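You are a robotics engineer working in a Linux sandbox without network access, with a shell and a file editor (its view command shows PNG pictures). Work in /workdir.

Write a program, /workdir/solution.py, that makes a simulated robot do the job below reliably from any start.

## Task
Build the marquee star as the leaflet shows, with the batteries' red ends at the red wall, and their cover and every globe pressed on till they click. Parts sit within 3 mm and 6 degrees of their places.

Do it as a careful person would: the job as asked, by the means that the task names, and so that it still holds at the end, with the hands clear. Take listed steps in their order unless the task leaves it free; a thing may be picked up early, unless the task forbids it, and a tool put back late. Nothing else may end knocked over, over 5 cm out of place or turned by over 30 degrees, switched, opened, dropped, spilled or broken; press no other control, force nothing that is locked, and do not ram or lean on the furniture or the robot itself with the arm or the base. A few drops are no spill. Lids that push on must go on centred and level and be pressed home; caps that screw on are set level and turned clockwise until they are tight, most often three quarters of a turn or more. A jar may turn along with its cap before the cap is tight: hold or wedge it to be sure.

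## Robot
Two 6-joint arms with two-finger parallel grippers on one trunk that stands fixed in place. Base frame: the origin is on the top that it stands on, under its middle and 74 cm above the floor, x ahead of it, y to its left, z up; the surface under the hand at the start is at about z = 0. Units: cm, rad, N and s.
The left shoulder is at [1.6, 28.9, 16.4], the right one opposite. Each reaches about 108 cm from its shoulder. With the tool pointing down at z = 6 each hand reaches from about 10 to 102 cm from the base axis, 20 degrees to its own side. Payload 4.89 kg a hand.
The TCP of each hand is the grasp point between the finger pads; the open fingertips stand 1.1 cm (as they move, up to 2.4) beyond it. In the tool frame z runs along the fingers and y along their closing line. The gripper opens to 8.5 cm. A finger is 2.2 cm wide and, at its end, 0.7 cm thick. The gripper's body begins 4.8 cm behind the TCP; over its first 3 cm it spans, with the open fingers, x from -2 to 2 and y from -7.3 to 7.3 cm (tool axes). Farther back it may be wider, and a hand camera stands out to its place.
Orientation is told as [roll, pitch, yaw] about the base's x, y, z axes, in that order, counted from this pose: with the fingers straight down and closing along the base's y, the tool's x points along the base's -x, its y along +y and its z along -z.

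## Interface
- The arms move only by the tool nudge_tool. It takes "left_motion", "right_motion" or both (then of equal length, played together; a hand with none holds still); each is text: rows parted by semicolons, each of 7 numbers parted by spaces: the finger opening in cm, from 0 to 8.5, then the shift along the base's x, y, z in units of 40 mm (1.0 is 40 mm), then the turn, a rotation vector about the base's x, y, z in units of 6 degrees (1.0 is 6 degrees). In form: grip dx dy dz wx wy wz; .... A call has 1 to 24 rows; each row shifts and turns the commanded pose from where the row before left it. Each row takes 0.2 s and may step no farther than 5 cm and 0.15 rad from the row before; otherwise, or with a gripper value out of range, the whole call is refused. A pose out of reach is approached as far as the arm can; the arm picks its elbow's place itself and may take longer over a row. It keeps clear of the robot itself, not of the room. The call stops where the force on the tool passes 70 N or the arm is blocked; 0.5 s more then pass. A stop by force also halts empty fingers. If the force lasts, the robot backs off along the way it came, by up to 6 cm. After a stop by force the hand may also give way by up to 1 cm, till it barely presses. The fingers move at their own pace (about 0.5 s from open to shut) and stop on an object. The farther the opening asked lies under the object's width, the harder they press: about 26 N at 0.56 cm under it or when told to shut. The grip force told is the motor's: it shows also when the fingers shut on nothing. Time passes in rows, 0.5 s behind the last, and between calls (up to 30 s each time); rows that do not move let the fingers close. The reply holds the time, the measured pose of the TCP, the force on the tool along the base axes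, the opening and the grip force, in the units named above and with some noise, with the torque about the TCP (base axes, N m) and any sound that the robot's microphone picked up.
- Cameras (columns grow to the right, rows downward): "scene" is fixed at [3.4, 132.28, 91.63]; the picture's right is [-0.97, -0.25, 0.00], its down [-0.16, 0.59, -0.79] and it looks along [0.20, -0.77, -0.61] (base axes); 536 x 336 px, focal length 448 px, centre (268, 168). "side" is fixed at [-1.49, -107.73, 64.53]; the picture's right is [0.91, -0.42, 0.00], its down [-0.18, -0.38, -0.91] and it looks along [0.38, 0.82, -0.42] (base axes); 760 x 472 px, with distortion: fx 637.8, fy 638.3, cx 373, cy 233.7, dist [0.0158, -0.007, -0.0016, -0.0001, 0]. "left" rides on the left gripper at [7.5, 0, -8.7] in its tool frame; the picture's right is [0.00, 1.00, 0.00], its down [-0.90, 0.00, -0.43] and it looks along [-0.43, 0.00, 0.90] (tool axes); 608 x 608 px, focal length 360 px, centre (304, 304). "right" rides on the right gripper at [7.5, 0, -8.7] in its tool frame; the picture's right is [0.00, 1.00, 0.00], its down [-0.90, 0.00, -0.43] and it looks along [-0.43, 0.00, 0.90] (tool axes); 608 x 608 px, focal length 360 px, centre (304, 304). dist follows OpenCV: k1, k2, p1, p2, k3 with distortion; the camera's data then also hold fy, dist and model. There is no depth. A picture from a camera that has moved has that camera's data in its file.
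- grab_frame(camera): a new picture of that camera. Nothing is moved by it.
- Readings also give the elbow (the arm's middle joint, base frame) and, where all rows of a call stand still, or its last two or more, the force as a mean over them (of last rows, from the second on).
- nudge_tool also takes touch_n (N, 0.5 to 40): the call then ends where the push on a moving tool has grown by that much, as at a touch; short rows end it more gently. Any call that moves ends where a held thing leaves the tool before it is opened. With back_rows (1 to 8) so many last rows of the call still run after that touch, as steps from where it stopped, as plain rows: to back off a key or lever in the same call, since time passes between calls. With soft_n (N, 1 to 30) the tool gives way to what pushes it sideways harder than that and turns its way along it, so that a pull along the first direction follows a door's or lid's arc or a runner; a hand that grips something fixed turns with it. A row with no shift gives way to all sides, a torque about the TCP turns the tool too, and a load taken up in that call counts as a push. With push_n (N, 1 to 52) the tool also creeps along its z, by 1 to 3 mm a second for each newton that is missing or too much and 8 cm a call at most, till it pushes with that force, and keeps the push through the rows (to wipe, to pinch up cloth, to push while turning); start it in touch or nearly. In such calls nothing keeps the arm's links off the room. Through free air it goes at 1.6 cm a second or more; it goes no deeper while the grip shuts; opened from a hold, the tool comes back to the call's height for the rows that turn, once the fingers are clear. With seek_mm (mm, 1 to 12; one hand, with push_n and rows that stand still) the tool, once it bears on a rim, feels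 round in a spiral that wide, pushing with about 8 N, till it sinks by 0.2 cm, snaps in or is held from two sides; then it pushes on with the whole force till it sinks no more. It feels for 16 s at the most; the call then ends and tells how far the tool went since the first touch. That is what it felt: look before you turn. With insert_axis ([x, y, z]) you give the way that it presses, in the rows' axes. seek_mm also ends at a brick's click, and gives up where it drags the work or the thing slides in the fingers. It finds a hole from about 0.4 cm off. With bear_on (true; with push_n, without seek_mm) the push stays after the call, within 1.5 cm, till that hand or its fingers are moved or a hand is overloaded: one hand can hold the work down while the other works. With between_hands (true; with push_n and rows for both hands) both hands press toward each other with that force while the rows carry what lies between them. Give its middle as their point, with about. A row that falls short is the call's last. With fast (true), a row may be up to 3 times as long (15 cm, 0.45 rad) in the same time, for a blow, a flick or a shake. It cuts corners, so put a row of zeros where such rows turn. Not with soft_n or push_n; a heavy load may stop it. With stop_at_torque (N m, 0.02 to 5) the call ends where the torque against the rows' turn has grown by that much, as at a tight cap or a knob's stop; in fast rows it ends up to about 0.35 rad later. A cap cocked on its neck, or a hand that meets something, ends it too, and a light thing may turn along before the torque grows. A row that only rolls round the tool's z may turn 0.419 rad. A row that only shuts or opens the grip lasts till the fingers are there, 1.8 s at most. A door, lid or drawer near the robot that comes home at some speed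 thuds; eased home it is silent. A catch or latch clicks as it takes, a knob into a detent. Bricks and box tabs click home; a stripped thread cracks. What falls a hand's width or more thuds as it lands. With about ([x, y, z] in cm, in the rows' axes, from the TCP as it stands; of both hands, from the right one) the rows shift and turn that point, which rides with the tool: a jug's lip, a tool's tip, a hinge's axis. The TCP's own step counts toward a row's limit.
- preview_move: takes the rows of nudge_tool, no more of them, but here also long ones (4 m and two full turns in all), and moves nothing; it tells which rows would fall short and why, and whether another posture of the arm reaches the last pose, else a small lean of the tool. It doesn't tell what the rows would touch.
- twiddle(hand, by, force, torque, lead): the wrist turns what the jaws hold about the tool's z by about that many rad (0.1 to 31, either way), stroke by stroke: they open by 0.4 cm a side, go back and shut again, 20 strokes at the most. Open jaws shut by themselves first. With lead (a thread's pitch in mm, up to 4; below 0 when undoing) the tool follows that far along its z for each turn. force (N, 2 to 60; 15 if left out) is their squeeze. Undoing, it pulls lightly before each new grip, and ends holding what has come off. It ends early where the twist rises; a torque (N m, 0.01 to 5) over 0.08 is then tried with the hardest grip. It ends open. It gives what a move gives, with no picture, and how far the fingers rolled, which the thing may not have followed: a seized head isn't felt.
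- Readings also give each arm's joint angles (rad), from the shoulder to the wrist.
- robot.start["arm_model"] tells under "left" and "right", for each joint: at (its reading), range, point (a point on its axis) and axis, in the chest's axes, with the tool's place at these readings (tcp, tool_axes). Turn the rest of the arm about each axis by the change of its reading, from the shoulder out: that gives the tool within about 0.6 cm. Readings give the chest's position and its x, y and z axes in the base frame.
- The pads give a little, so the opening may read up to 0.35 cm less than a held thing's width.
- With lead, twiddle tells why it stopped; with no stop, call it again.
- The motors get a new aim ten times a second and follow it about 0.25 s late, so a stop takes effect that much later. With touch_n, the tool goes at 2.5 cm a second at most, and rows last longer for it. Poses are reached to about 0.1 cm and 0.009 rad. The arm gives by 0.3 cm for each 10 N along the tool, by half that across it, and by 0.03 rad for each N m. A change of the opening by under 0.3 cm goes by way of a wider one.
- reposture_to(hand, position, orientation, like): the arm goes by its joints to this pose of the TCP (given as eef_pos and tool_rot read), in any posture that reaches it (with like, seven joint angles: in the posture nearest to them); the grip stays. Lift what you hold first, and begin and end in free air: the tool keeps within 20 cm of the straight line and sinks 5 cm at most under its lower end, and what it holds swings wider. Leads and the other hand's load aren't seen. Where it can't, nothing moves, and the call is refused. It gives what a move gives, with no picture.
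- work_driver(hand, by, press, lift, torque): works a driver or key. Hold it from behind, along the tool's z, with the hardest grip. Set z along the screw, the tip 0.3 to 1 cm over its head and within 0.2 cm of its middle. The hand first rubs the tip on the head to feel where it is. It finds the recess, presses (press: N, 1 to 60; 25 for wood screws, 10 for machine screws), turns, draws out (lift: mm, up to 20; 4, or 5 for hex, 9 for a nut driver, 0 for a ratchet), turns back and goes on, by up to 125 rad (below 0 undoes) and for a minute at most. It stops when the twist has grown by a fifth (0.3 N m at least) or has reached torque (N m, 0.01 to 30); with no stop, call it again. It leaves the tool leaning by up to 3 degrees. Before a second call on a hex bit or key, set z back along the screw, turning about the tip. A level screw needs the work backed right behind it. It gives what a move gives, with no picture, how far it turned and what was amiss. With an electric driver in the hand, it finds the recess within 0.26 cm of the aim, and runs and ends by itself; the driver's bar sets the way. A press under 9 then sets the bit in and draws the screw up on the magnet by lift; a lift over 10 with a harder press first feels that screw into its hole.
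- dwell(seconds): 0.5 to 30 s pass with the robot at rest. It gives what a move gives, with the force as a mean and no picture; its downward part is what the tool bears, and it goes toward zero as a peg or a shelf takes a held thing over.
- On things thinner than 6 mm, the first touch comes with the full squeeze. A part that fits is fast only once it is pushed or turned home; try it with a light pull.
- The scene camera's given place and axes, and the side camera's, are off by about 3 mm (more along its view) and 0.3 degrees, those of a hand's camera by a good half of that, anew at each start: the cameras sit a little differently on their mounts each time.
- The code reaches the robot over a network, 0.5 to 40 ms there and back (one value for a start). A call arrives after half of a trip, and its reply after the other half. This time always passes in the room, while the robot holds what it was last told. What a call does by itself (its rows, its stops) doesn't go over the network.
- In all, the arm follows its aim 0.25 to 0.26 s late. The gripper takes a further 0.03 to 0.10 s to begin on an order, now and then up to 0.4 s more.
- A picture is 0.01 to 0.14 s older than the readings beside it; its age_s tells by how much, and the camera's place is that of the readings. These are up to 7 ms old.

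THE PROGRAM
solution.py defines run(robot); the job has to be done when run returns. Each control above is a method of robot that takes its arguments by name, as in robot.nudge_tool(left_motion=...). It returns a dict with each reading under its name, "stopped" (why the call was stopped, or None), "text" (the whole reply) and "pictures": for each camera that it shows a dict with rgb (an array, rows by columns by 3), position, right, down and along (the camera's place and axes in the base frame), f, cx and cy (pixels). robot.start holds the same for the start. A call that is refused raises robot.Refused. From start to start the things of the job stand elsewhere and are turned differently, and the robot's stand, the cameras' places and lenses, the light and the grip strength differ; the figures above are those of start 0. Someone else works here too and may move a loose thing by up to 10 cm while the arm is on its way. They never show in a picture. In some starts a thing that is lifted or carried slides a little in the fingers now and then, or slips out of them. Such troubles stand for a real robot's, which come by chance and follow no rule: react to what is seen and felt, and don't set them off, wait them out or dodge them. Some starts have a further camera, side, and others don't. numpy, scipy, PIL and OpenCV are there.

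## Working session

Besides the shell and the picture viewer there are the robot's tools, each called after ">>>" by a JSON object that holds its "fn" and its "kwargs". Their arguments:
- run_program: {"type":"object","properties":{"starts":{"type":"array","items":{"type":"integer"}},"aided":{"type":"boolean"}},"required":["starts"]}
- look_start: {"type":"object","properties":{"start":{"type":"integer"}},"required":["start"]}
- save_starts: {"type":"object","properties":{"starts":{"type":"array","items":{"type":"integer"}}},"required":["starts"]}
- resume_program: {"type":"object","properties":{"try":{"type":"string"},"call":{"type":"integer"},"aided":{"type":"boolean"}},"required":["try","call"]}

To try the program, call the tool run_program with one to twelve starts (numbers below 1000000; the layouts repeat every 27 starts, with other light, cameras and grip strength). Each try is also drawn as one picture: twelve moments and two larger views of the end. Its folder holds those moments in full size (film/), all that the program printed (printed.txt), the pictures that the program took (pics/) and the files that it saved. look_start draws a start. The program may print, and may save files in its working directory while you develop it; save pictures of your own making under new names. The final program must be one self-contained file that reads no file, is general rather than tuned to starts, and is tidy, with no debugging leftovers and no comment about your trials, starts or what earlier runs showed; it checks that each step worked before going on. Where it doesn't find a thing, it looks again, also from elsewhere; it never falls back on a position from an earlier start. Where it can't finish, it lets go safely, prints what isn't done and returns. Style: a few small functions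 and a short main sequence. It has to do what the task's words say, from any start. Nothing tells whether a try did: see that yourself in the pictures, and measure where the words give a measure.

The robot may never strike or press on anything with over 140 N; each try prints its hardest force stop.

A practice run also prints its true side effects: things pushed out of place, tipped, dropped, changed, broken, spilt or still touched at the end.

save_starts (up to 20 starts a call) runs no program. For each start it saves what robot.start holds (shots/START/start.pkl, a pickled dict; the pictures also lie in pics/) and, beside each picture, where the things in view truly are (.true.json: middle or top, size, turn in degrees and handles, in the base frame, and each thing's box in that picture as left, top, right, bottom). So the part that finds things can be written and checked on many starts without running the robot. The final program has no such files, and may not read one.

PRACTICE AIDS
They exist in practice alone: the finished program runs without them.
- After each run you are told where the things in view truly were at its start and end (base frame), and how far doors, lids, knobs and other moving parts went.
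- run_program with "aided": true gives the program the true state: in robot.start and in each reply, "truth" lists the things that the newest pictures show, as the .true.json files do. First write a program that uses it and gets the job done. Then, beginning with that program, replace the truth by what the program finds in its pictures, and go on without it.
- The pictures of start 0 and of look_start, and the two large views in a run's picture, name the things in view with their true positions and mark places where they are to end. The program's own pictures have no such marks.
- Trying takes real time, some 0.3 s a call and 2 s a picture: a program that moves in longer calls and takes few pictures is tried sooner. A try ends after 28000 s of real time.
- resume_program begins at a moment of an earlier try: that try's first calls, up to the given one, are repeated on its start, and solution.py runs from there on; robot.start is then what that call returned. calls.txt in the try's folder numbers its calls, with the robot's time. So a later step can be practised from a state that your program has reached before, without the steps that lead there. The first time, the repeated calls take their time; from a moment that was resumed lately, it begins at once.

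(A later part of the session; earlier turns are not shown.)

View /workdir/v/a.png

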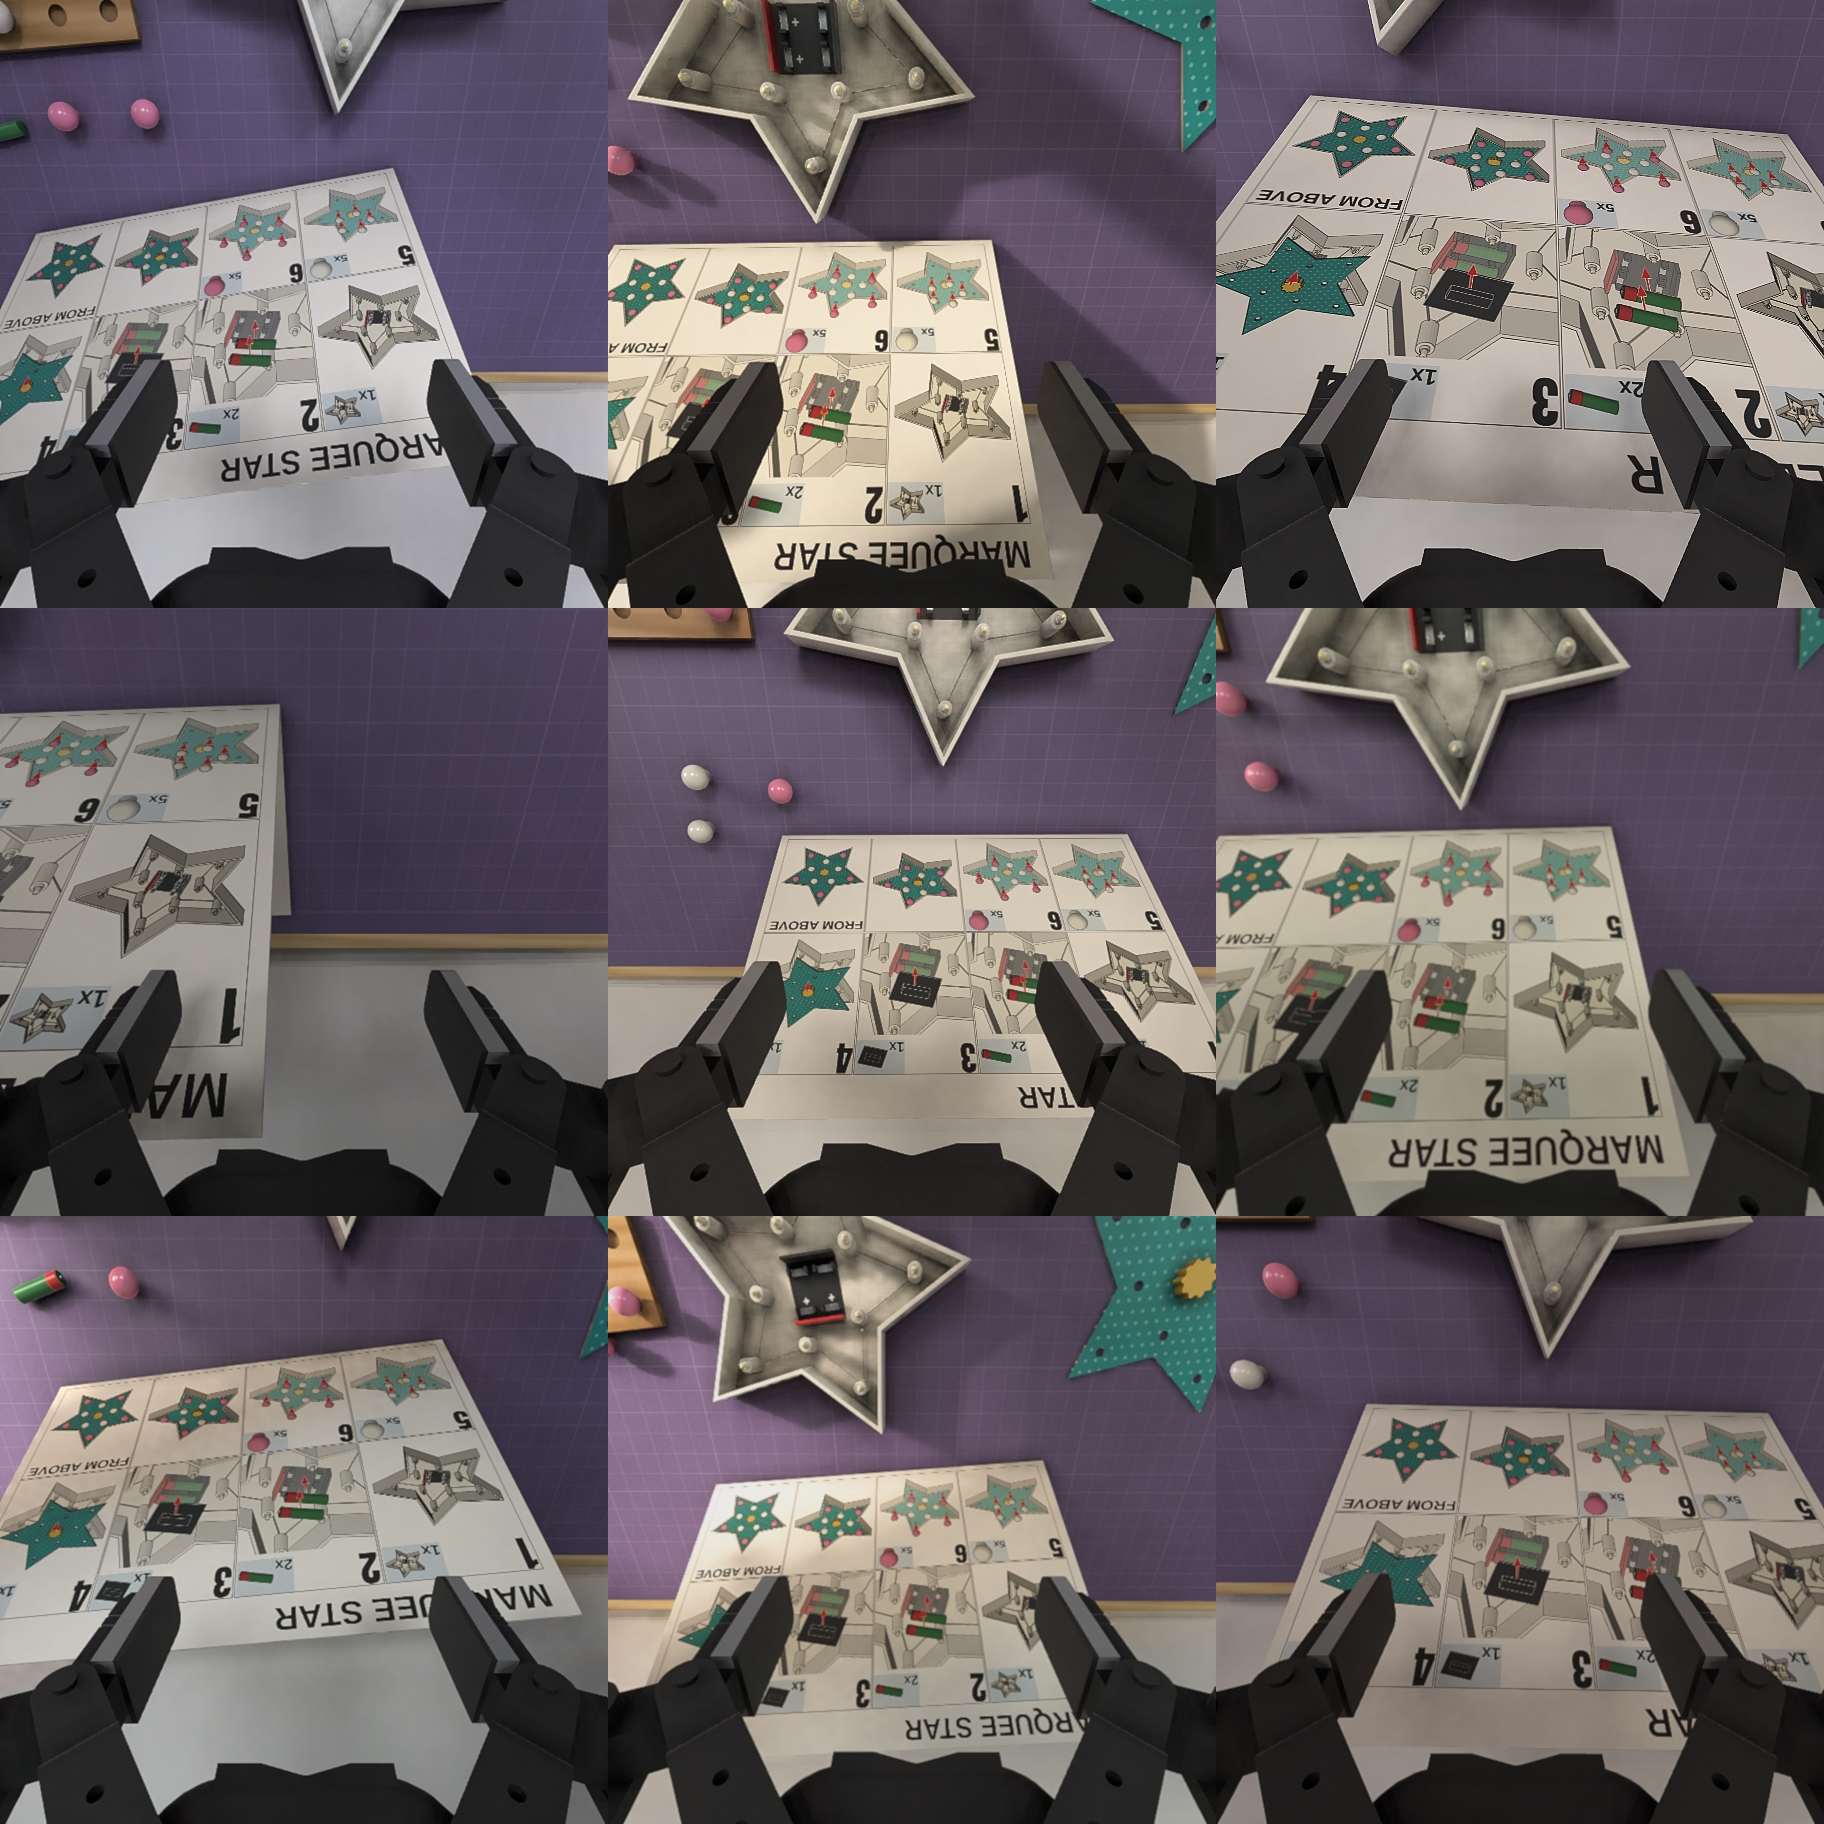

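```bash
mkdir -p /workdir/dev; cd /workdir; cat > dev/base0.py <<'E'
import numpy as np, cv2, pickle, time
from scipy.spatial.transform import Rotation as Rot
DOWN = np.diag([-1.0, 1.0, -1.0])
def down(yaw): return Rot.from_euler('z', yaw).as_matrix() @ DOWN
class Arm:
    def __init__(s, robot, side):
        s.robot, s.side = robot, side
        s.grip = 8.5
        s.read(robot.start)
    def read(s, r):
        s.r = r
        s.p = np.array(r[s.side + '_eef_pos'], float)
        s.R = Rot.from_euler('xyz', r[s.side + '_tool_rot']).as_matrix() @ DOWN
        return r
    def rows(s, dp, w, n, grip):
        return [[grip, *(dp / n / 4), *(np.degrees(w) / n / 6)]] * n
    def send(s, rows, **kw):
        txt = '; '.join(' '.join('%.5f' % v for v in row) for row in rows)
        t=time.time()
        r = s.read(s.robot.nudge_tool(**{s.side + '_motion': txt}, **kw))
        s.dt=time.time()-t
        return r
    def move(s, p=None, R=None, grip=None, step=4.5, turn=0.14, **kw):
        if grip is not None: s.grip = grip
        p = s.p if p is None else np.array(p, float)
        R = s.R if R is None else R
        dp = p - s.p; w = Rot.from_matrix(R @ s.R.T).as_rotvec()
        n = int(max(1, np.ceil(np.linalg.norm(dp) / step), np.ceil(np.linalg.norm(w) / turn)))
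        rows = s.rows(dp, w, n, s.grip)
        for i in range(0, n, 24):
            r = s.send(rows[i:i + 24], **kw)
            if r['stopped']: break
        return r
    def look(s, name=None):
        r = s.robot.grab_frame(camera=s.side)
        if name: pickle.dump(r, open(name + '.pkl', 'wb'))
        return r
E
cat > dev/e1.py <<'E'
def run(robot):
    L, R = Arm(robot, 'left'), Arm(robot, 'right')
    print(robot.start['truth'])
    print([a for a in dir(robot) if not a.startswith('_')])
    r = L.move([45, 45, 34]); print(r['text'], list(r), list(r['pictures']), L.dt)
    r = L.move([36, 56, 24]); L.look('f0')
    r = L.move([36, 56, 10]); L.look('f1')
    r = L.move([30, 56, 5]); L.look('f2')
    r = L.move([36, 56, 30])
    r = R.move([35, -20, 30]); print(r['text']); t=time.time(); r=R.look('a0'); print(time.time()-t, r['text'], list(r))
    r = R.move([30, -20, 10]); R.look('a1')
    r = R.move([24, -22, 6]); R.look('a2')
    r = R.move([15, -17, 10]); print(r['text']); R.look('a3')
    r = R.move([25, -17, 25])
    r = R.move([32, 16, 25]); R.look('s0')
    r = R.move([32, 16, 12]); R.look('s1')
    r = R.move([32, 16, 7]); R.look('s2')
    r = R.move([32, 16, 7], down(-np.pi/2)); print(r['text']); R.look('s3')
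    r = R.move([32, 16, 7], down(0))
    r = R.move([32, 16, 7], down(np.pi/2)); print(r['text']); R.look('s4')
    r = R.move([32, 16, 7], down(np.pi-0.01)); print(r['text']); R.look('s5')
    r = R.move(grip=2.0); R.look('s6')
    r = R.move(grip=0.0); R.look('s7')
E
cat dev/base0.py dev/e1.py > solution.py
```

```text
(no output)
```

>>> {"fn": "run_program", "kwargs": {"starts": [0], "aided": true}}

```text
start 0: the program ran to its end; ended at 33 s after 34 calls; force stops 0; side effects: none; picture: runs/003_start0/film.png
truly, at the start (base frame, cm): marquee star middle [31.8, 16.0, 2.4], turned -95.0 degrees; star face middle [38.6, 56.2, 0.9], turned -85.0 degrees; green battery middle [23.9, -26.6, 0.7], turned -60.0 degrees; green battery middle [47.3, -20.2, 0.7], turned -78.0 degrees; battery cover middle [10.3, -16.7, 0.5], turned 11.0 degrees; pink globe middle [31.8, -6.7, 2.2], turned -86.0 degrees; white globe middle [32.1, -11.5, 2.2], turned -86.0 degrees; pink globe middle [27.3, -20.2, 1.2], turned -164.0 degrees; white globe middle [32.4, -16.3, 2.2], turned -86.0 degrees; pink globe middle [45.7, -4.3, 1.6], turned -50.0 degrees; white globe middle [33.0, -25.9, 2.2], turned -86.0 degrees; pink globe middle [45.9, -12.5, 1.6], turned -93.0 degrees; white globe middle [38.2, -20.7, 2.2], turned -86.0 degrees; pink globe middle [43.7, -31.2, 1.6], turned 151.0 degrees; white globe middle [37.9, -15.9, 2.2], turned -86.0 degrees; star leaflet middle [64.0, 2.3, 13.3], turned -80.0 degrees
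truly, at the end (base frame, cm): marquee star middle [31.8, 16.0, 2.4], turned -95.0 degrees; star face middle [38.6, 56.2, 0.9], turned -85.0 degrees; green battery middle [23.9, -26.6, 0.7], turned -60.0 degrees; green battery middle [47.3, -20.2, 0.7], turned -78.0 degrees; battery cover middle [10.3, -16.7, 0.5], turned 11.0 degrees; pink globe middle [31.8, -6.7, 2.2], turned -86.0 degrees; white globe middle [32.1, -11.5, 2.2], turned -86.0 degrees; pink globe middle [27.3, -20.2, 1.2], turned -164.0 degrees; white globe middle [32.4, -16.3, 2.2], turned -86.0 degrees; pink globe middle [45.7, -4.3, 1.6], turned -50.0 degrees; white globe middle [33.0, -25.9, 2.2], turned -86.0 degrees; pink globe middle [45.9, -12.5, 1.6], turned -93.0 degrees; white globe middle [38.2, -20.7, 2.2], turned -86.0 degrees; pink globe middle [43.7, -31.2, 1.6], turned 151.0 degrees; white globe middle [37.9, -15.9, 2.2], turned -86.0 degrees; battery rest middle [23.1, -8.0, 0.5], turned -90.0 degrees
76, 0.707]
right_elbow: [-10.6, -55.31, 52.75]
right joints allow a turn about the tool's z of: [2.269, -3.665]
chest position: [0.01, 0.01, 16.41]
chest axes: [[1.0, 0.0, 0.0], [0.0, 1.0, 0.0], [0.0, 0.0, 1.0]]
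t: 22.2
left_eef_pos: [35.96, 56.05, 30.13]
left_tool_rot: [0.0, 0.0, 0.0]
left_contact_force: [0.0, -0.4, 0.2]
left_wrist_torque: [0.02, 0.01, -0.01]
left_opening: 8.53
left_gripper_force: 0.1
left_joint angles: [-0.855, -0.463, 0.0, 2.035, 1.573, 1.571, -0.855]
left_elbow: [-5.75, 27.49, 54.27]
right_eef_pos: [32.17, 16.0, 6.74]
right_tool_rot: [0.002, 0.0, -1.571]
right_contact_force: [0.0, -0.5, 0.5]
right_wrist_torque: [0.02, -0.01, -0.01]
right_opening: 8.52
right_gripper_force: 0.1
right_joint angles: [0.935, 0.499, 0.0, 1.693, 2.19, 1.573, 2.506]
right_elbow: [17.8, -25.48, 53.77]
right joints allow a turn about the tool's z of: [0.524, -5.411]
chest position: [0.01, 0.01, 16.41]
chest axes: [[1.0, 0.0, 0.0], [0.0, 1.0, 0.0], [0.0, 0.0, 1.0]]
t: 28.2
left_eef_pos: [35.96, 56.05, 30.13]
left_tool_rot: [0.0, 0.0, 0.0]
left_contact_force: [0.1, 0.4, 0.5]
left_wrist_torque: [0.01, 0.01, 0.02]
left_opening: 8.53
left_gripper_force: 0.0
left_joint angles: [-0.855, -0.463, 0.0, 2.035, 1.573, 1.571, -0.855]
left_elbow: [-5.75, 27.49, 54.27]
right_eef_pos: [31.87, 15.93, 6.87]
right_tool_rot: [-0.002, -0.002, 1.573]
right_contact_force: [-0.2, -1.0, -0.5]
right_wrist_torque: [0.01, -0.02, 0.0]
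right_opening: 8.52
right_gripper_force: 0.0
right_joint angles: [0.939, 0.492, 0.0, 1.7, 2.196, 1.571, -0.634]
right_elbow: [17.19, -25.27, 53.82]
right joints allow a turn about the tool's z of: [3.665, -2.443]
chest position: [0.01, 0.01, 16.41]
chest axes: [[1.0, 0.0, 0.0], [0.0, 1.0, 0.0], [0.0, 0.0, 1.0]]
t: 31.1
left_eef_pos: [35.96, 56.05, 30.13]
left_tool_rot: [0.0, 0.0, 0.0]
left_contact_force: [-0.2, 0.7, 0.7]
left_wrist_torque: [-0.01, 0.04, 0.05]
left_opening: 8.53
left_gripper_force: 0.1
left_joint angles: [-0.855, -0.463, 0.0, 2.035, 1.573, 1.571, -0.855]
left_elbow: [-5.75, 27.49, 54.27]
right_eef_pos: [31.99, 16.07, 6.96]
right_tool_rot: [-0.007, -0.002, 3.128]
right_contact_force: [0.5, 0.2, 0.3]
right_wrist_torque: [0.02, 0.0, 0.0]
right_opening: 8.52
right_gripper_force: 0.1
right_joint angles: [0.935, 0.492, 0.0, 1.696, 2.194, 1.566, -2.192]
right_elbow: [17.33, -25.39, 53.96]
right joints allow a turn about the tool's z of: [5.236, -0.873]
chest position: [0.01, 0.01, 16.41]
chest axes: [[1.0, 0.0, 0.0], [0.0, 1.0, 0.0], [0.0, 0.0, 1.0]]
```

```bash
cd /workdir; ls . runs/003_start0 runs/003_start0/*/ | head -120; cut -c1-600 runs/003_start0/printed.txt | sed -n 2,75p; head -20 runs/003_start0/calls.txt | cut -c1-200
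```

```text
.:
dev
pics
runs
shots
solution.py
start0
summ.py
summ2.py
v

runs/003_start0:
a0.pkl
a1.pkl
a2.pkl
a3.pkl
calls.txt
f0.pkl
f1.pkl
f2.pkl
film
film.png
pics
printed.txt
s0.pkl
s1.pkl
s2.pkl
s3.pkl
s4.pkl
s5.pkl
s6.pkl
s7.pkl
solution.py

runs/003_start0/film/:
00_0s.png
01_5s.png
02_5s.png
03_11s.png
04_17s.png
05_17s.png
06_22s.png
07_22s.png
08_28s.png
09_33s.png
10_33s.png
11_33s.png

runs/003_start0/pics/:
000_left.json
000_left.png
000_right.json
000_right.png
000_scene.json
000_scene.png
000_side.json
000_side.png
003_left.json
003_left.png
006_left.json
006_left.png
008_left.json
008_left.png
011_right.json
011_right.png
014_right.json
014_right.png
016_right.json
016_right.png
018_right.json
018_right.png
022_right.json
022_right.png
024_right.json
024_right.png
026_right.json
026_right.png
029_right.json
029_right.png
033_right.json
033_right.png
035_right.json
035_right.png
037_right.json
037_right.png
040_right.json
040_right.png
['Refused', 'start']
t: 2.4
left_eef_pos: [45.02, 45.07, 34.1]
left_tool_rot: [-0.002, -0.002, 0.0]
left_contact_force: [0.6, -0.1, 0.7]
left_wrist_torque: [0.0, 0.01, -0.01]
left_opening: 8.53
left_gripper_force: 0.0
left_joint angles: [-0.429, -0.297, 0.0, 1.834, 1.538, 1.567, -0.429]
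left_elbow: [-5.03, 36.3, 56.93]
right_eef_pos: [54.78, -34.31, 24.97]
right_tool_rot: [0.0, 0.0, 0.0]
right_contact_force: [0.3, 0.7, -0.4]
right_wrist_torque: [0.01, -0.01, -0.03]
right_opening: 8.52
right_gripper_force: 0.1
right_joint angles: [-0.119, -0.01, 0.0, 1.831, 1.82, 1.571, -0.119]
right_elbow: [5.8, -40.99, 58.81]
left joints allow a turn about the tool's z of: [2.618, -3.491]
chest position: [0.01, 0.01, 16.41]
chest axes: [[1.0, 0.0001, 0.0], [-0.0001, 1.0, 0.0], [0.0, 0.0, 1.0]] ['stopped', 'text', 't', 'left_eef_pos', 'left_tool_rot', 'left_contact_force', 'left_wrist_torque', 'left_opening', 'left_gripper_force', 'left_joint angles', 'left_elbow', 'right_eef_pos', 'right_tool_rot', 'right_contact_force', 'right_wrist_torque', 'right_opening', 'right_gripper_force', 'right_joint angles', 'right_elbow', "left joints allow a turn about the tool's z of", 'chest position', 'chest axes', 'truth', 'pictures'] [] 1.34987211227417
t: 9.6
left_eef_pos: [35.97, 56.04, 30.13]
left_tool_rot: [0.0, 0.0, 0.0]
left_contact_force: [0.6, 0.3, 0.4]
left_wrist_torque: [-0.02, -0.02, -0.02]
left_opening: 8.53
left_gripper_force: 0.0
left_joint angles: [-0.855, -0.461, 0.0, 2.035, 1.573, 1.571, -0.855]
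left_elbow: [-5.93, 27.42, 54.74]
right_eef_pos: [34.94, -20.2, 30.01]
right_tool_rot: [-0.004, -0.004, 0.0]
right_contact_force: [-0.3, -0.5, -0.2]
right_wrist_torque: [0.04, -0.01, 0.01]
right_opening: 8.52
right_gripper_force: 0.1
right_joint angles: [0.269, -0.375, 0.0, 1.99, 1.618, 1.574, 0.271]
right_elbow: [-9.11, -45.39, 55.8]
right joints allow a turn about the tool's z of: [2.793, -3.316]
chest position: [0.01, 0.01, 16.41]
chest axes: [[1.0, -0.0001, 0.0], [0.0001, 1.0, 0.0], [0.0, 0.0, 1.0]]
1.6097733974456787 taken ['stopped', 'text', 'taken', 'truth', 'pictures']
t: 13.3
left_eef_pos: [35.96, 56.04, 30.13]
left_tool_rot: [0.0, 0.0, 0.0]
left_contact_force: [0.7, 0.1, -0.6]
left_wrist_torque: [0.0, -0.03, 0.02]
left_opening: 8.53
left_gripper_force: 0.0
left_joint angles: [-0.855, -0.463, 0.0, 2.035, 1.573, 1.571, -0.855]
left_elbow: [-6.05, 27.18, 54.65]
right_eef_pos: [14.72, -17.08, 9.93]
right_tool_rot: [-0.002, -0.005, 0.0]
right_contact_force: [0.1, -0.6, 0.7]
right_wrist_torque: [0.0, 0.01, -0.04]
right_opening: 8.52
right_gripper_force: 0.0
right_joint angles: [0.707, -0.532, 0.0, 2.606, 2.077, 1.576, 0.707]
right_elbow: [-10.6, -55.31, 52.75]
right joints allow a turn about the tool's z of: [2.269, -3.665]
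chest position: [0.01, 0.01, 16.41]
chest axes: [[1.0, 0.0, 0.0], [0.0, 1.0, 0.0], [0.0, 0.0, 1.0]]
t: 22.2
left_eef_pos: [35.96, 56.05, 30.13]
left_tool_rot: [0.0, 0.0, 0.0]
left_contact_force: [0.0, -0.4, 0.2]
left_wrist_torque: [0.02, 0.01, -0.01]
left_opening: 8.53
left_gripper_force: 0.1
left_joint angles: [-0.855, -0.463, 0.0, 2.035, 1.573, 1.571, -0.855]
left_elbow: [-5.75, 27.49, 54.27]
right_eef_pos: [32.17, 16.0, 6.74]
right_tool_rot: [0.002, 0.0, -1.571]
right_contact_force: [0.0, -0.5, 0.5]
1 2.4 s nudge_tool
2 3.7 s nudge_tool
3 3.7 s grab_frame
4 5.1 s nudge_tool
5 5.1 s grab_frame
6 6.1 s nudge_tool
7 6.1 s grab_frame
8 7.8 s nudge_tool
9 9.6 s nudge_tool
10 9.6 s grab_frame
11 11.2 s nudge_tool
12 11.2 s grab_frame
13 12.2 s nudge_tool
14 12.2 s grab_frame
15 13.3 s nudge_tool
16 13.4 s grab_frame
17 14.9 s nudge_tool
18 17.1 s nudge_tool
19 17.1 s grab_frame
20 18.2 s nudge_tool
```

View /workdir/runs/003_start0/film.png

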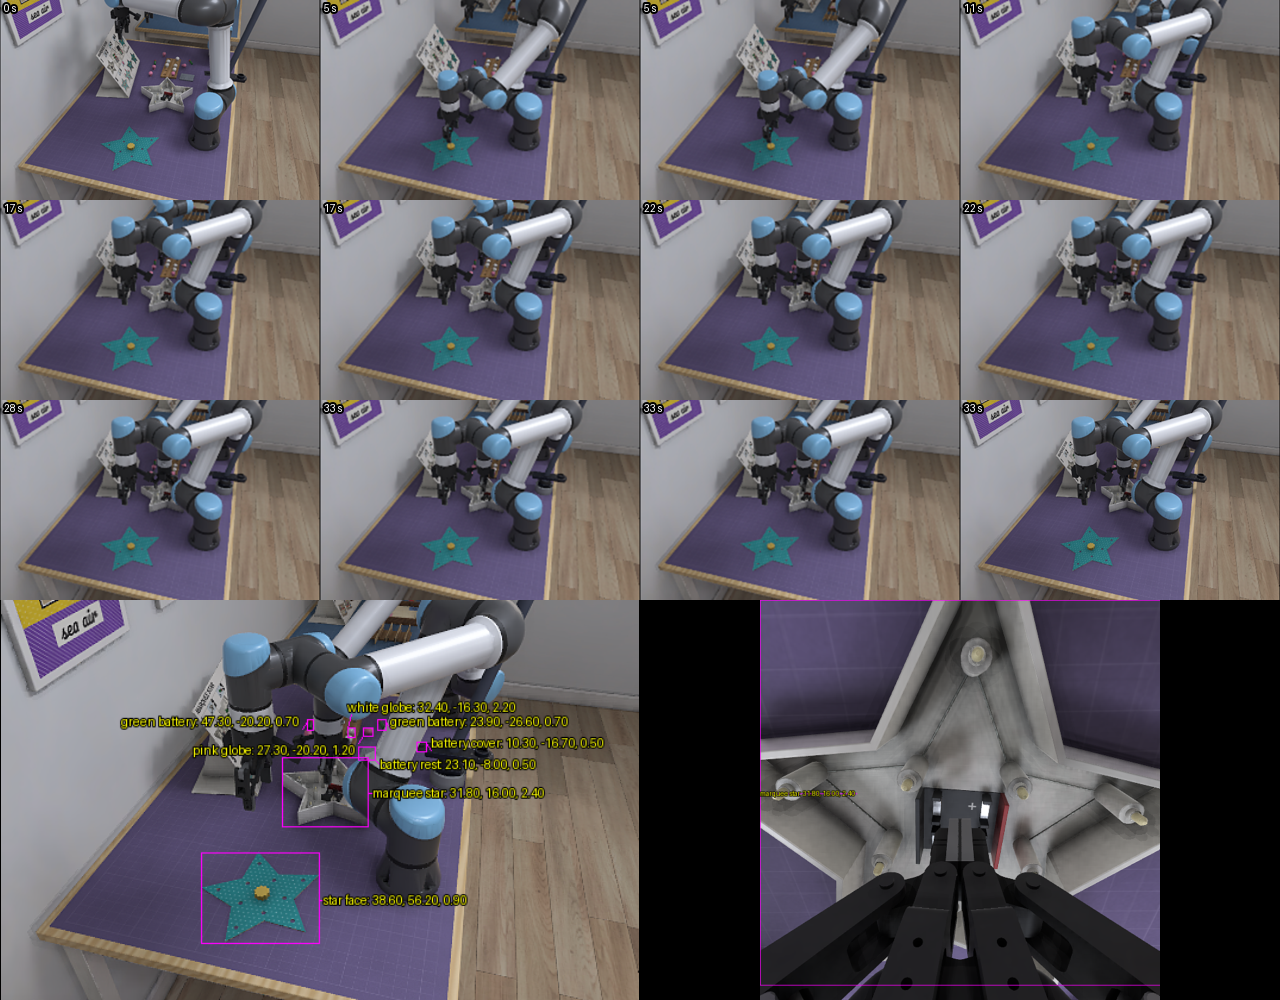

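```bash
cd /workdir; cat > dev/mont.py <<'E'
import sys,cv2,numpy as np,pickle
def load(f):
    if f.endswith('.pkl'):
        r=pickle.load(open(f,'rb')); return list(r['pictures'].values())[0]['rgb'][:,:,::-1].copy()
    return cv2.imread(f)
if __name__=='__main__':
    cols=int(sys.argv[1]); sc=float(sys.argv[2]); fs=sys.argv[3:]
    ims=[cv2.resize(load(f),None,fx=sc,fy=sc,interpolation=cv2.INTER_CUBIC if sc>1 else cv2.INTER_AREA) for f in fs]
    for im,f in zip(ims,fs): cv2.putText(im,f.split('/')[-1],(3,14),0,0.5,(0,255,255),1)
    h=max(i.shape[0] for i in ims); w=max(i.shape[1] for i in ims)
    rows=-(-len(ims)//cols)
    M=np.zeros((rows*h,cols*w,3),np.uint8)
    for k,i in enumerate(ims): M[k//cols*h:k//cols*h+i.shape[0],k%cols*w:k%cols*w+i.shape[1]]=i
    cv2.imwrite('/workdir/v/a.png',M)
E
cd runs/003_start0; python3 ../../dev/mont.py 3 1 s0.pkl s1.pkl s2.pkl s3.pkl s4.pkl s5.pkl; cp ../../v/a.png ../../v/b.png;  python3 ../../dev/mont.py 3 1 a0.pkl a1.pkl a2.pkl a3.pkl f1.pkl f2.pkl
```

```text
(no output)
```

View /workdir/v/b.png

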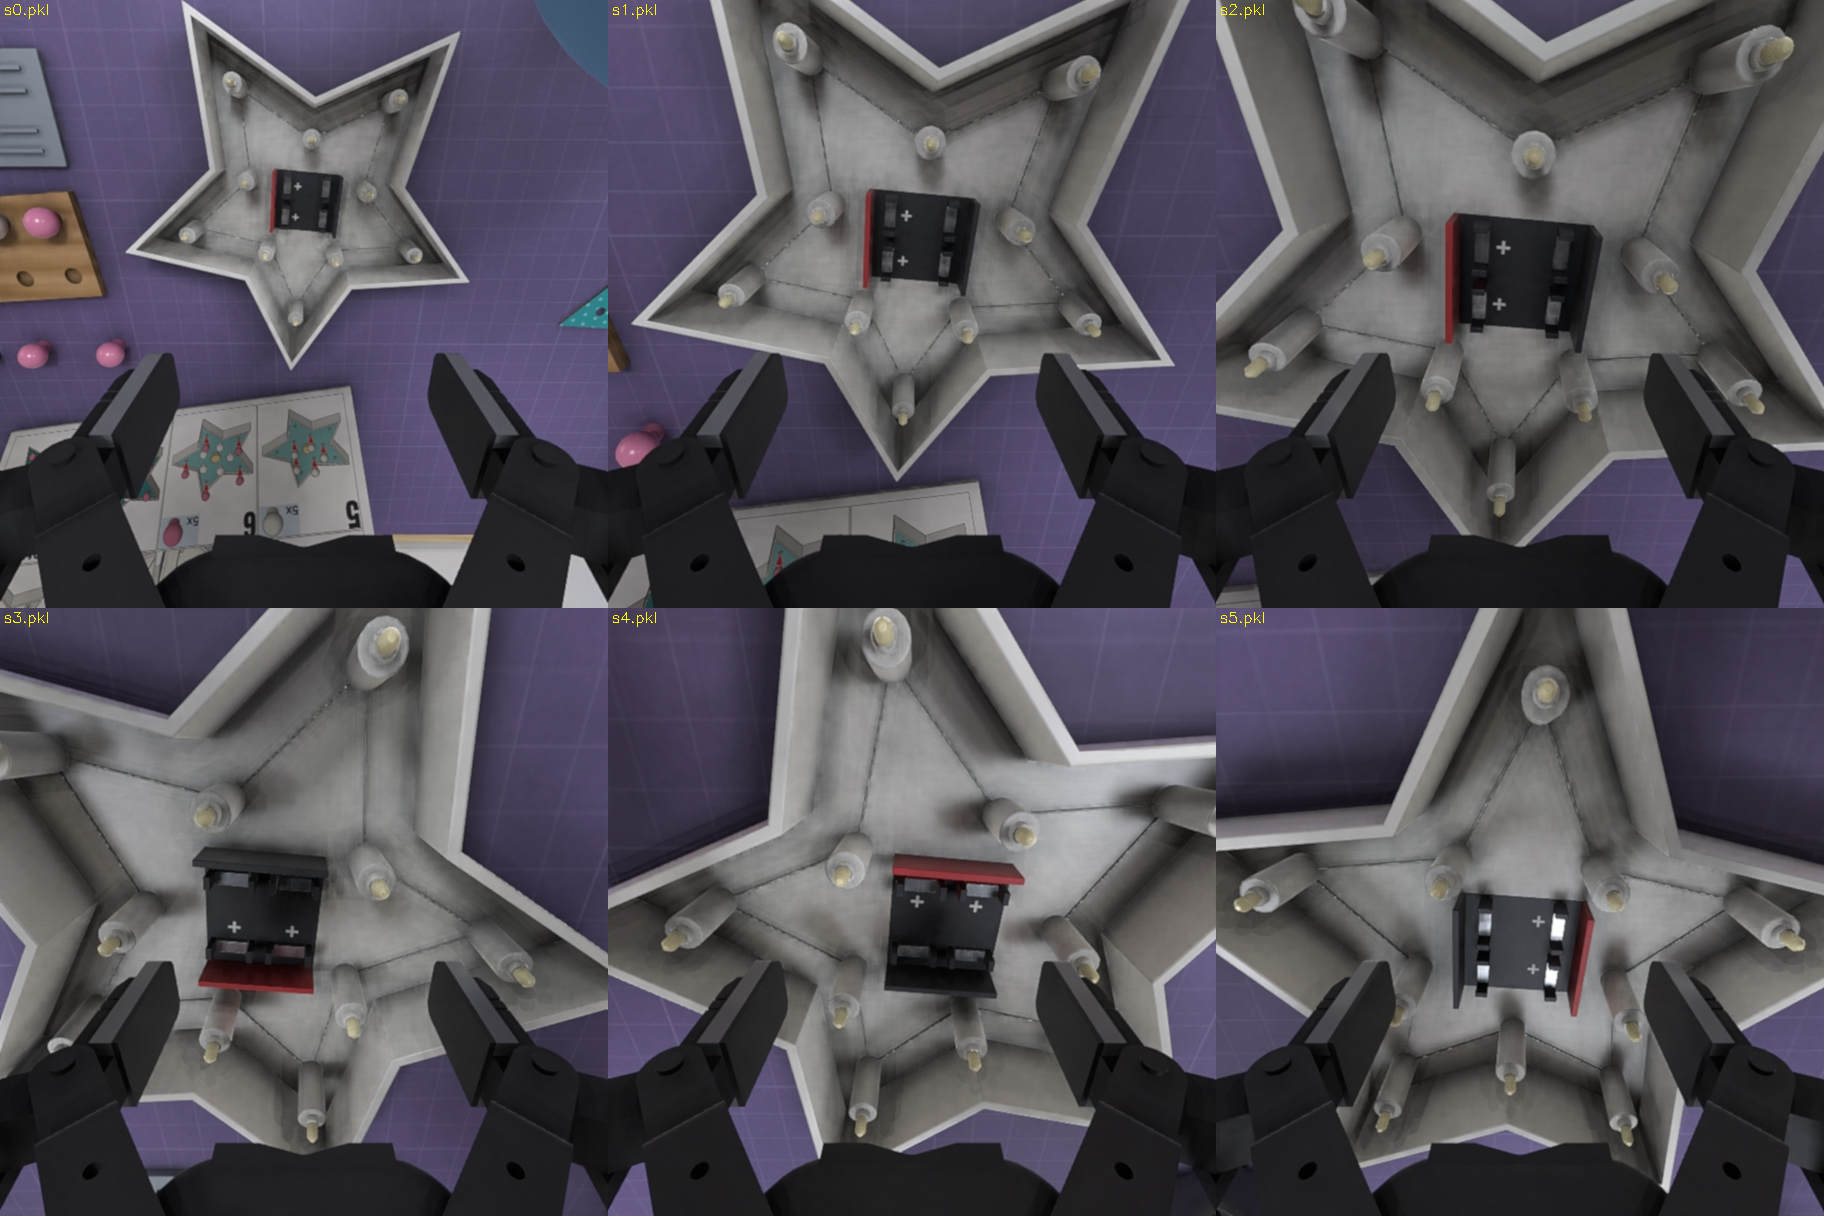

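View /workdir/v/a.png

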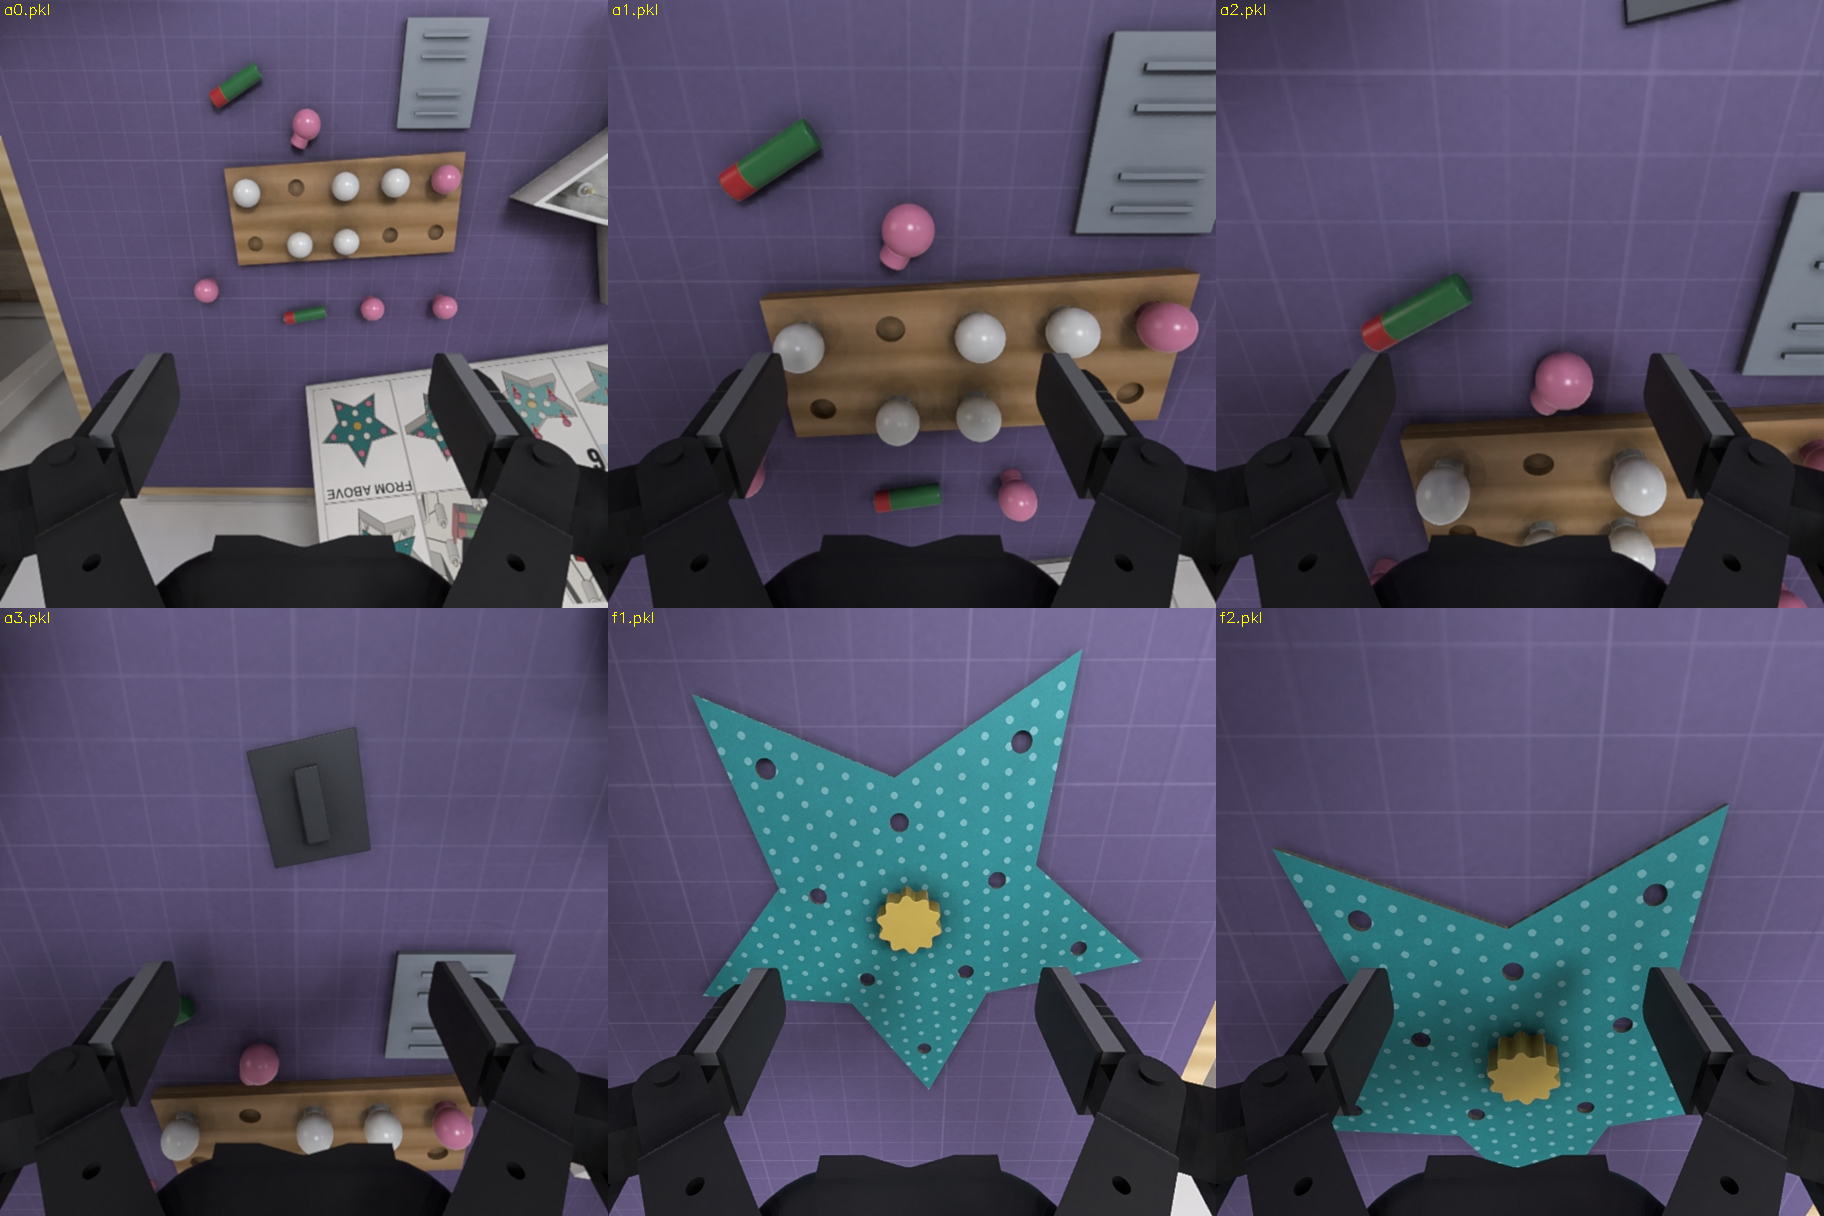

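```bash
cd /workdir; cat > dev/crop.py <<'E'
import sys,cv2,numpy as np
sys.path.insert(0,'/workdir/dev')
from mont import load
# usage: cols scale size file:x,y ...
cols=int(sys.argv[1]); sc=int(sys.argv[2]); n=int(sys.argv[3]); g=float(sys.argv[4])
ims=[]
for a in sys.argv[5:]:
    f,xy=a.split(':'); x,y=map(int,xy.split(','))
    im=load(f); im=cv2.copyMakeBorder(im,n,n,n,n,0)
    x0,y0=x-n//2,y-n//2
    c=im[y0+n:y0+2*n,x0+n:x0+2*n]
    c=(255*(c/255.)**g).astype(np.uint8)
    c=cv2.resize(c,None,fx=sc,fy=sc,interpolation=cv2.INTER_CUBIC)
    for t in range((x0//20+1)*20,x0+n,20):
        u=int((t-x0+.5)*sc); cv2.line(c,(u,0),(u,8),(0,255,255),1); cv2.putText(c,str(t),(u-12,20),0,0.4,(0,255,255),1)
    for t in range((y0//20+1)*20,y0+n,20):
        u=int((t-y0+.5)*sc); cv2.line(c,(0,u),(8,u),(0,255,255),1); cv2.putText(c,str(t),(10,u+4),0,0.4,(0,255,255),1)
    ims.append(c)
h=n*sc; rows=-(-len(ims)//cols)
M=np.zeros((rows*h,cols*h,3),np.uint8)
for k,i in enumerate(ims): M[k//cols*h:k//cols*h+h,k%cols*h:k%cols*h+h]=i
cv2.imwrite('/workdir/v/a.png',M)
E
cd runs/003_start0; python3 ../../dev/crop.py 2 4 200 0.55 s2.pkl:305,290 s3.pkl:262,320 s4.pkl:345,320 s5.pkl:305,345; python3 -c "
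import pickle
r=pickle.load(open('s2.pkl','rb'));print(r['truth']);print({k:v for k,v in r['pictures']['right'].items() if k!='rgb'})
r=pickle.load(open('a0.pkl','rb'));print([t for t in r['truth'] if 'globe' not in t['name']])"
```

```text
[{'name': 'marquee star', 'centre': [31.8, 16.0, 2.4], 'size': [29.5, 28.0, 4.7], 'yaw': -95.0, 'tilt': 0, 'foot_top_z': [0.0, 4.7]}, {'name': 'star face', 'centre': [38.6, 56.2, 0.9], 'size': [27.4, 26.0, 1.7], 'yaw': -85.0, 'tilt': 0, 'foot_top_z': [0.0, 1.7]}, {'name': 'green battery', 'centre': [23.9, -26.6, 0.7], 'size': [4.9, 1.4, 1.5], 'yaw': -60.0, 'tilt': 0, 'foot_top_z': [0.0, 1.5]}, {'name': 'green battery', 'centre': [47.3, -20.2, 0.7], 'size': [4.9, 1.4, 1.5], 'yaw': -78.0, 'tilt': 0, 'foot_top_z': [0.0, 1.5]}, {'name': 'battery cover', 'centre': [10.3, -16.7, 0.5], 'size': [5.9, 5.2, 1.0], 'yaw': 11.0, 'tilt': 0, 'foot_top_z': [0.0, 1.1]}, {'name': 'pink globe', 'centre': [31.8, -6.7, 2.2], 'size': [2.5, 2.5, 3.3], 'yaw': -86.0, 'tilt': 0, 'foot_top_z': [0.6, 3.9]}, {'name': 'white globe', 'centre': [32.1, -11.5, 2.2], 'size': [2.5, 2.5, 3.3], 'yaw': -86.0, 'tilt': 0, 'foot_top_z': [0.6, 3.9]}, {'name': 'pink globe', 'centre': [27.3, -20.2, 1.2], 'size': [2.5, 2.5, 3.3], 'yaw': -164.0, 'tilt': 73, 'foot_top_z': [-0.8, 3.1]}, {'name': 'white globe', 'centre': [32.4, -16.3, 2.2], 'size': [2.5, 2.5, 3.3], 'yaw': -86.0, 'tilt': 0, 'foot_top_z': [0.6, 3.9]}, {'name': 'pink globe', 'centre': [45.7, -4.3, 1.6], 'size': [2.5, 2.5, 3.3], 'yaw': -50.0, 'tilt': 0, 'foot_top_z': [0.0, 3.3]}, {'name': 'white globe', 'centre': [33.0, -25.9, 2.2], 'size': [2.5, 2.5, 3.3], 'yaw': -86.0, 'tilt': 0, 'foot_top_z': [0.6, 3.9]}, {'name': 'pink globe', 'centre': [45.9, -12.5, 1.6], 'size': [2.5, 2.5, 3.3], 'yaw': -93.0, 'tilt': 0, 'foot_top_z':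 [0.0, 3.3]}, {'name': 'white globe', 'centre': [38.2, -20.7, 2.2], 'size': [2.5, 2.5, 3.3], 'yaw': -86.0, 'tilt': 0, 'foot_top_z': [0.6, 3.9]}, {'name': 'pink globe', 'centre': [43.7, -31.2, 1.6], 'size': [2.5, 2.5, 3.3], 'yaw': 151.0, 'tilt': 0, 'foot_top_z': [0.0, 3.3]}, {'name': 'white globe', 'centre': [37.9, -15.9, 2.2], 'size': [2.5, 2.5, 3.3], 'yaw': -86.0, 'tilt': 0, 'foot_top_z': [0.6, 3.9]}, {'name': 'battery rest', 'centre': [23.1, -8.0, 0.5], 'size': [7.0, 8.5, 0.9], 'yaw': -90.0, 'tilt': 0, 'foot_top_z': [0.0, 0.9]}]
{'position': array([24.38, 16.18, 15.65]), 'right': array([1.e-03, 1.e+00, 8.e-04]), 'down': array([ 0.9028, -0.0013,  0.4302]), 'along': array([ 4.302e-01,  3.000e-04, -9.028e-01]), 'f': 359.7, 'cx': 304.0, 'cy': 304.0, 'age_s': 0.042}
[{'name': 'marquee star', 'centre': [31.8, 16.0, 2.4], 'size': [29.5, 28.0, 4.7], 'yaw': -95.0, 'tilt': 0, 'foot_top_z': [0.0, 4.7]}, {'name': 'star face', 'centre': [38.6, 56.2, 0.9], 'size': [27.4, 26.0, 1.7], 'yaw': -85.0, 'tilt': 0, 'foot_top_z': [0.0, 1.7]}, {'name': 'green battery', 'centre': [23.9, -26.6, 0.7], 'size': [4.9, 1.4, 1.5], 'yaw': -60.0, 'tilt': 0, 'foot_top_z': [0.0, 1.5]}, {'name': 'green battery', 'centre': [47.3, -20.2, 0.7], 'size': [4.9, 1.4, 1.5], 'yaw': -78.0, 'tilt': 0, 'foot_top_z': [0.0, 1.5]}, {'name': 'battery cover', 'centre': [10.3, -16.7, 0.5], 'size': [5.9, 5.2, 1.0], 'yaw': 11.0, 'tilt': 0, 'foot_top_z': [0.0, 1.1]}]
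```

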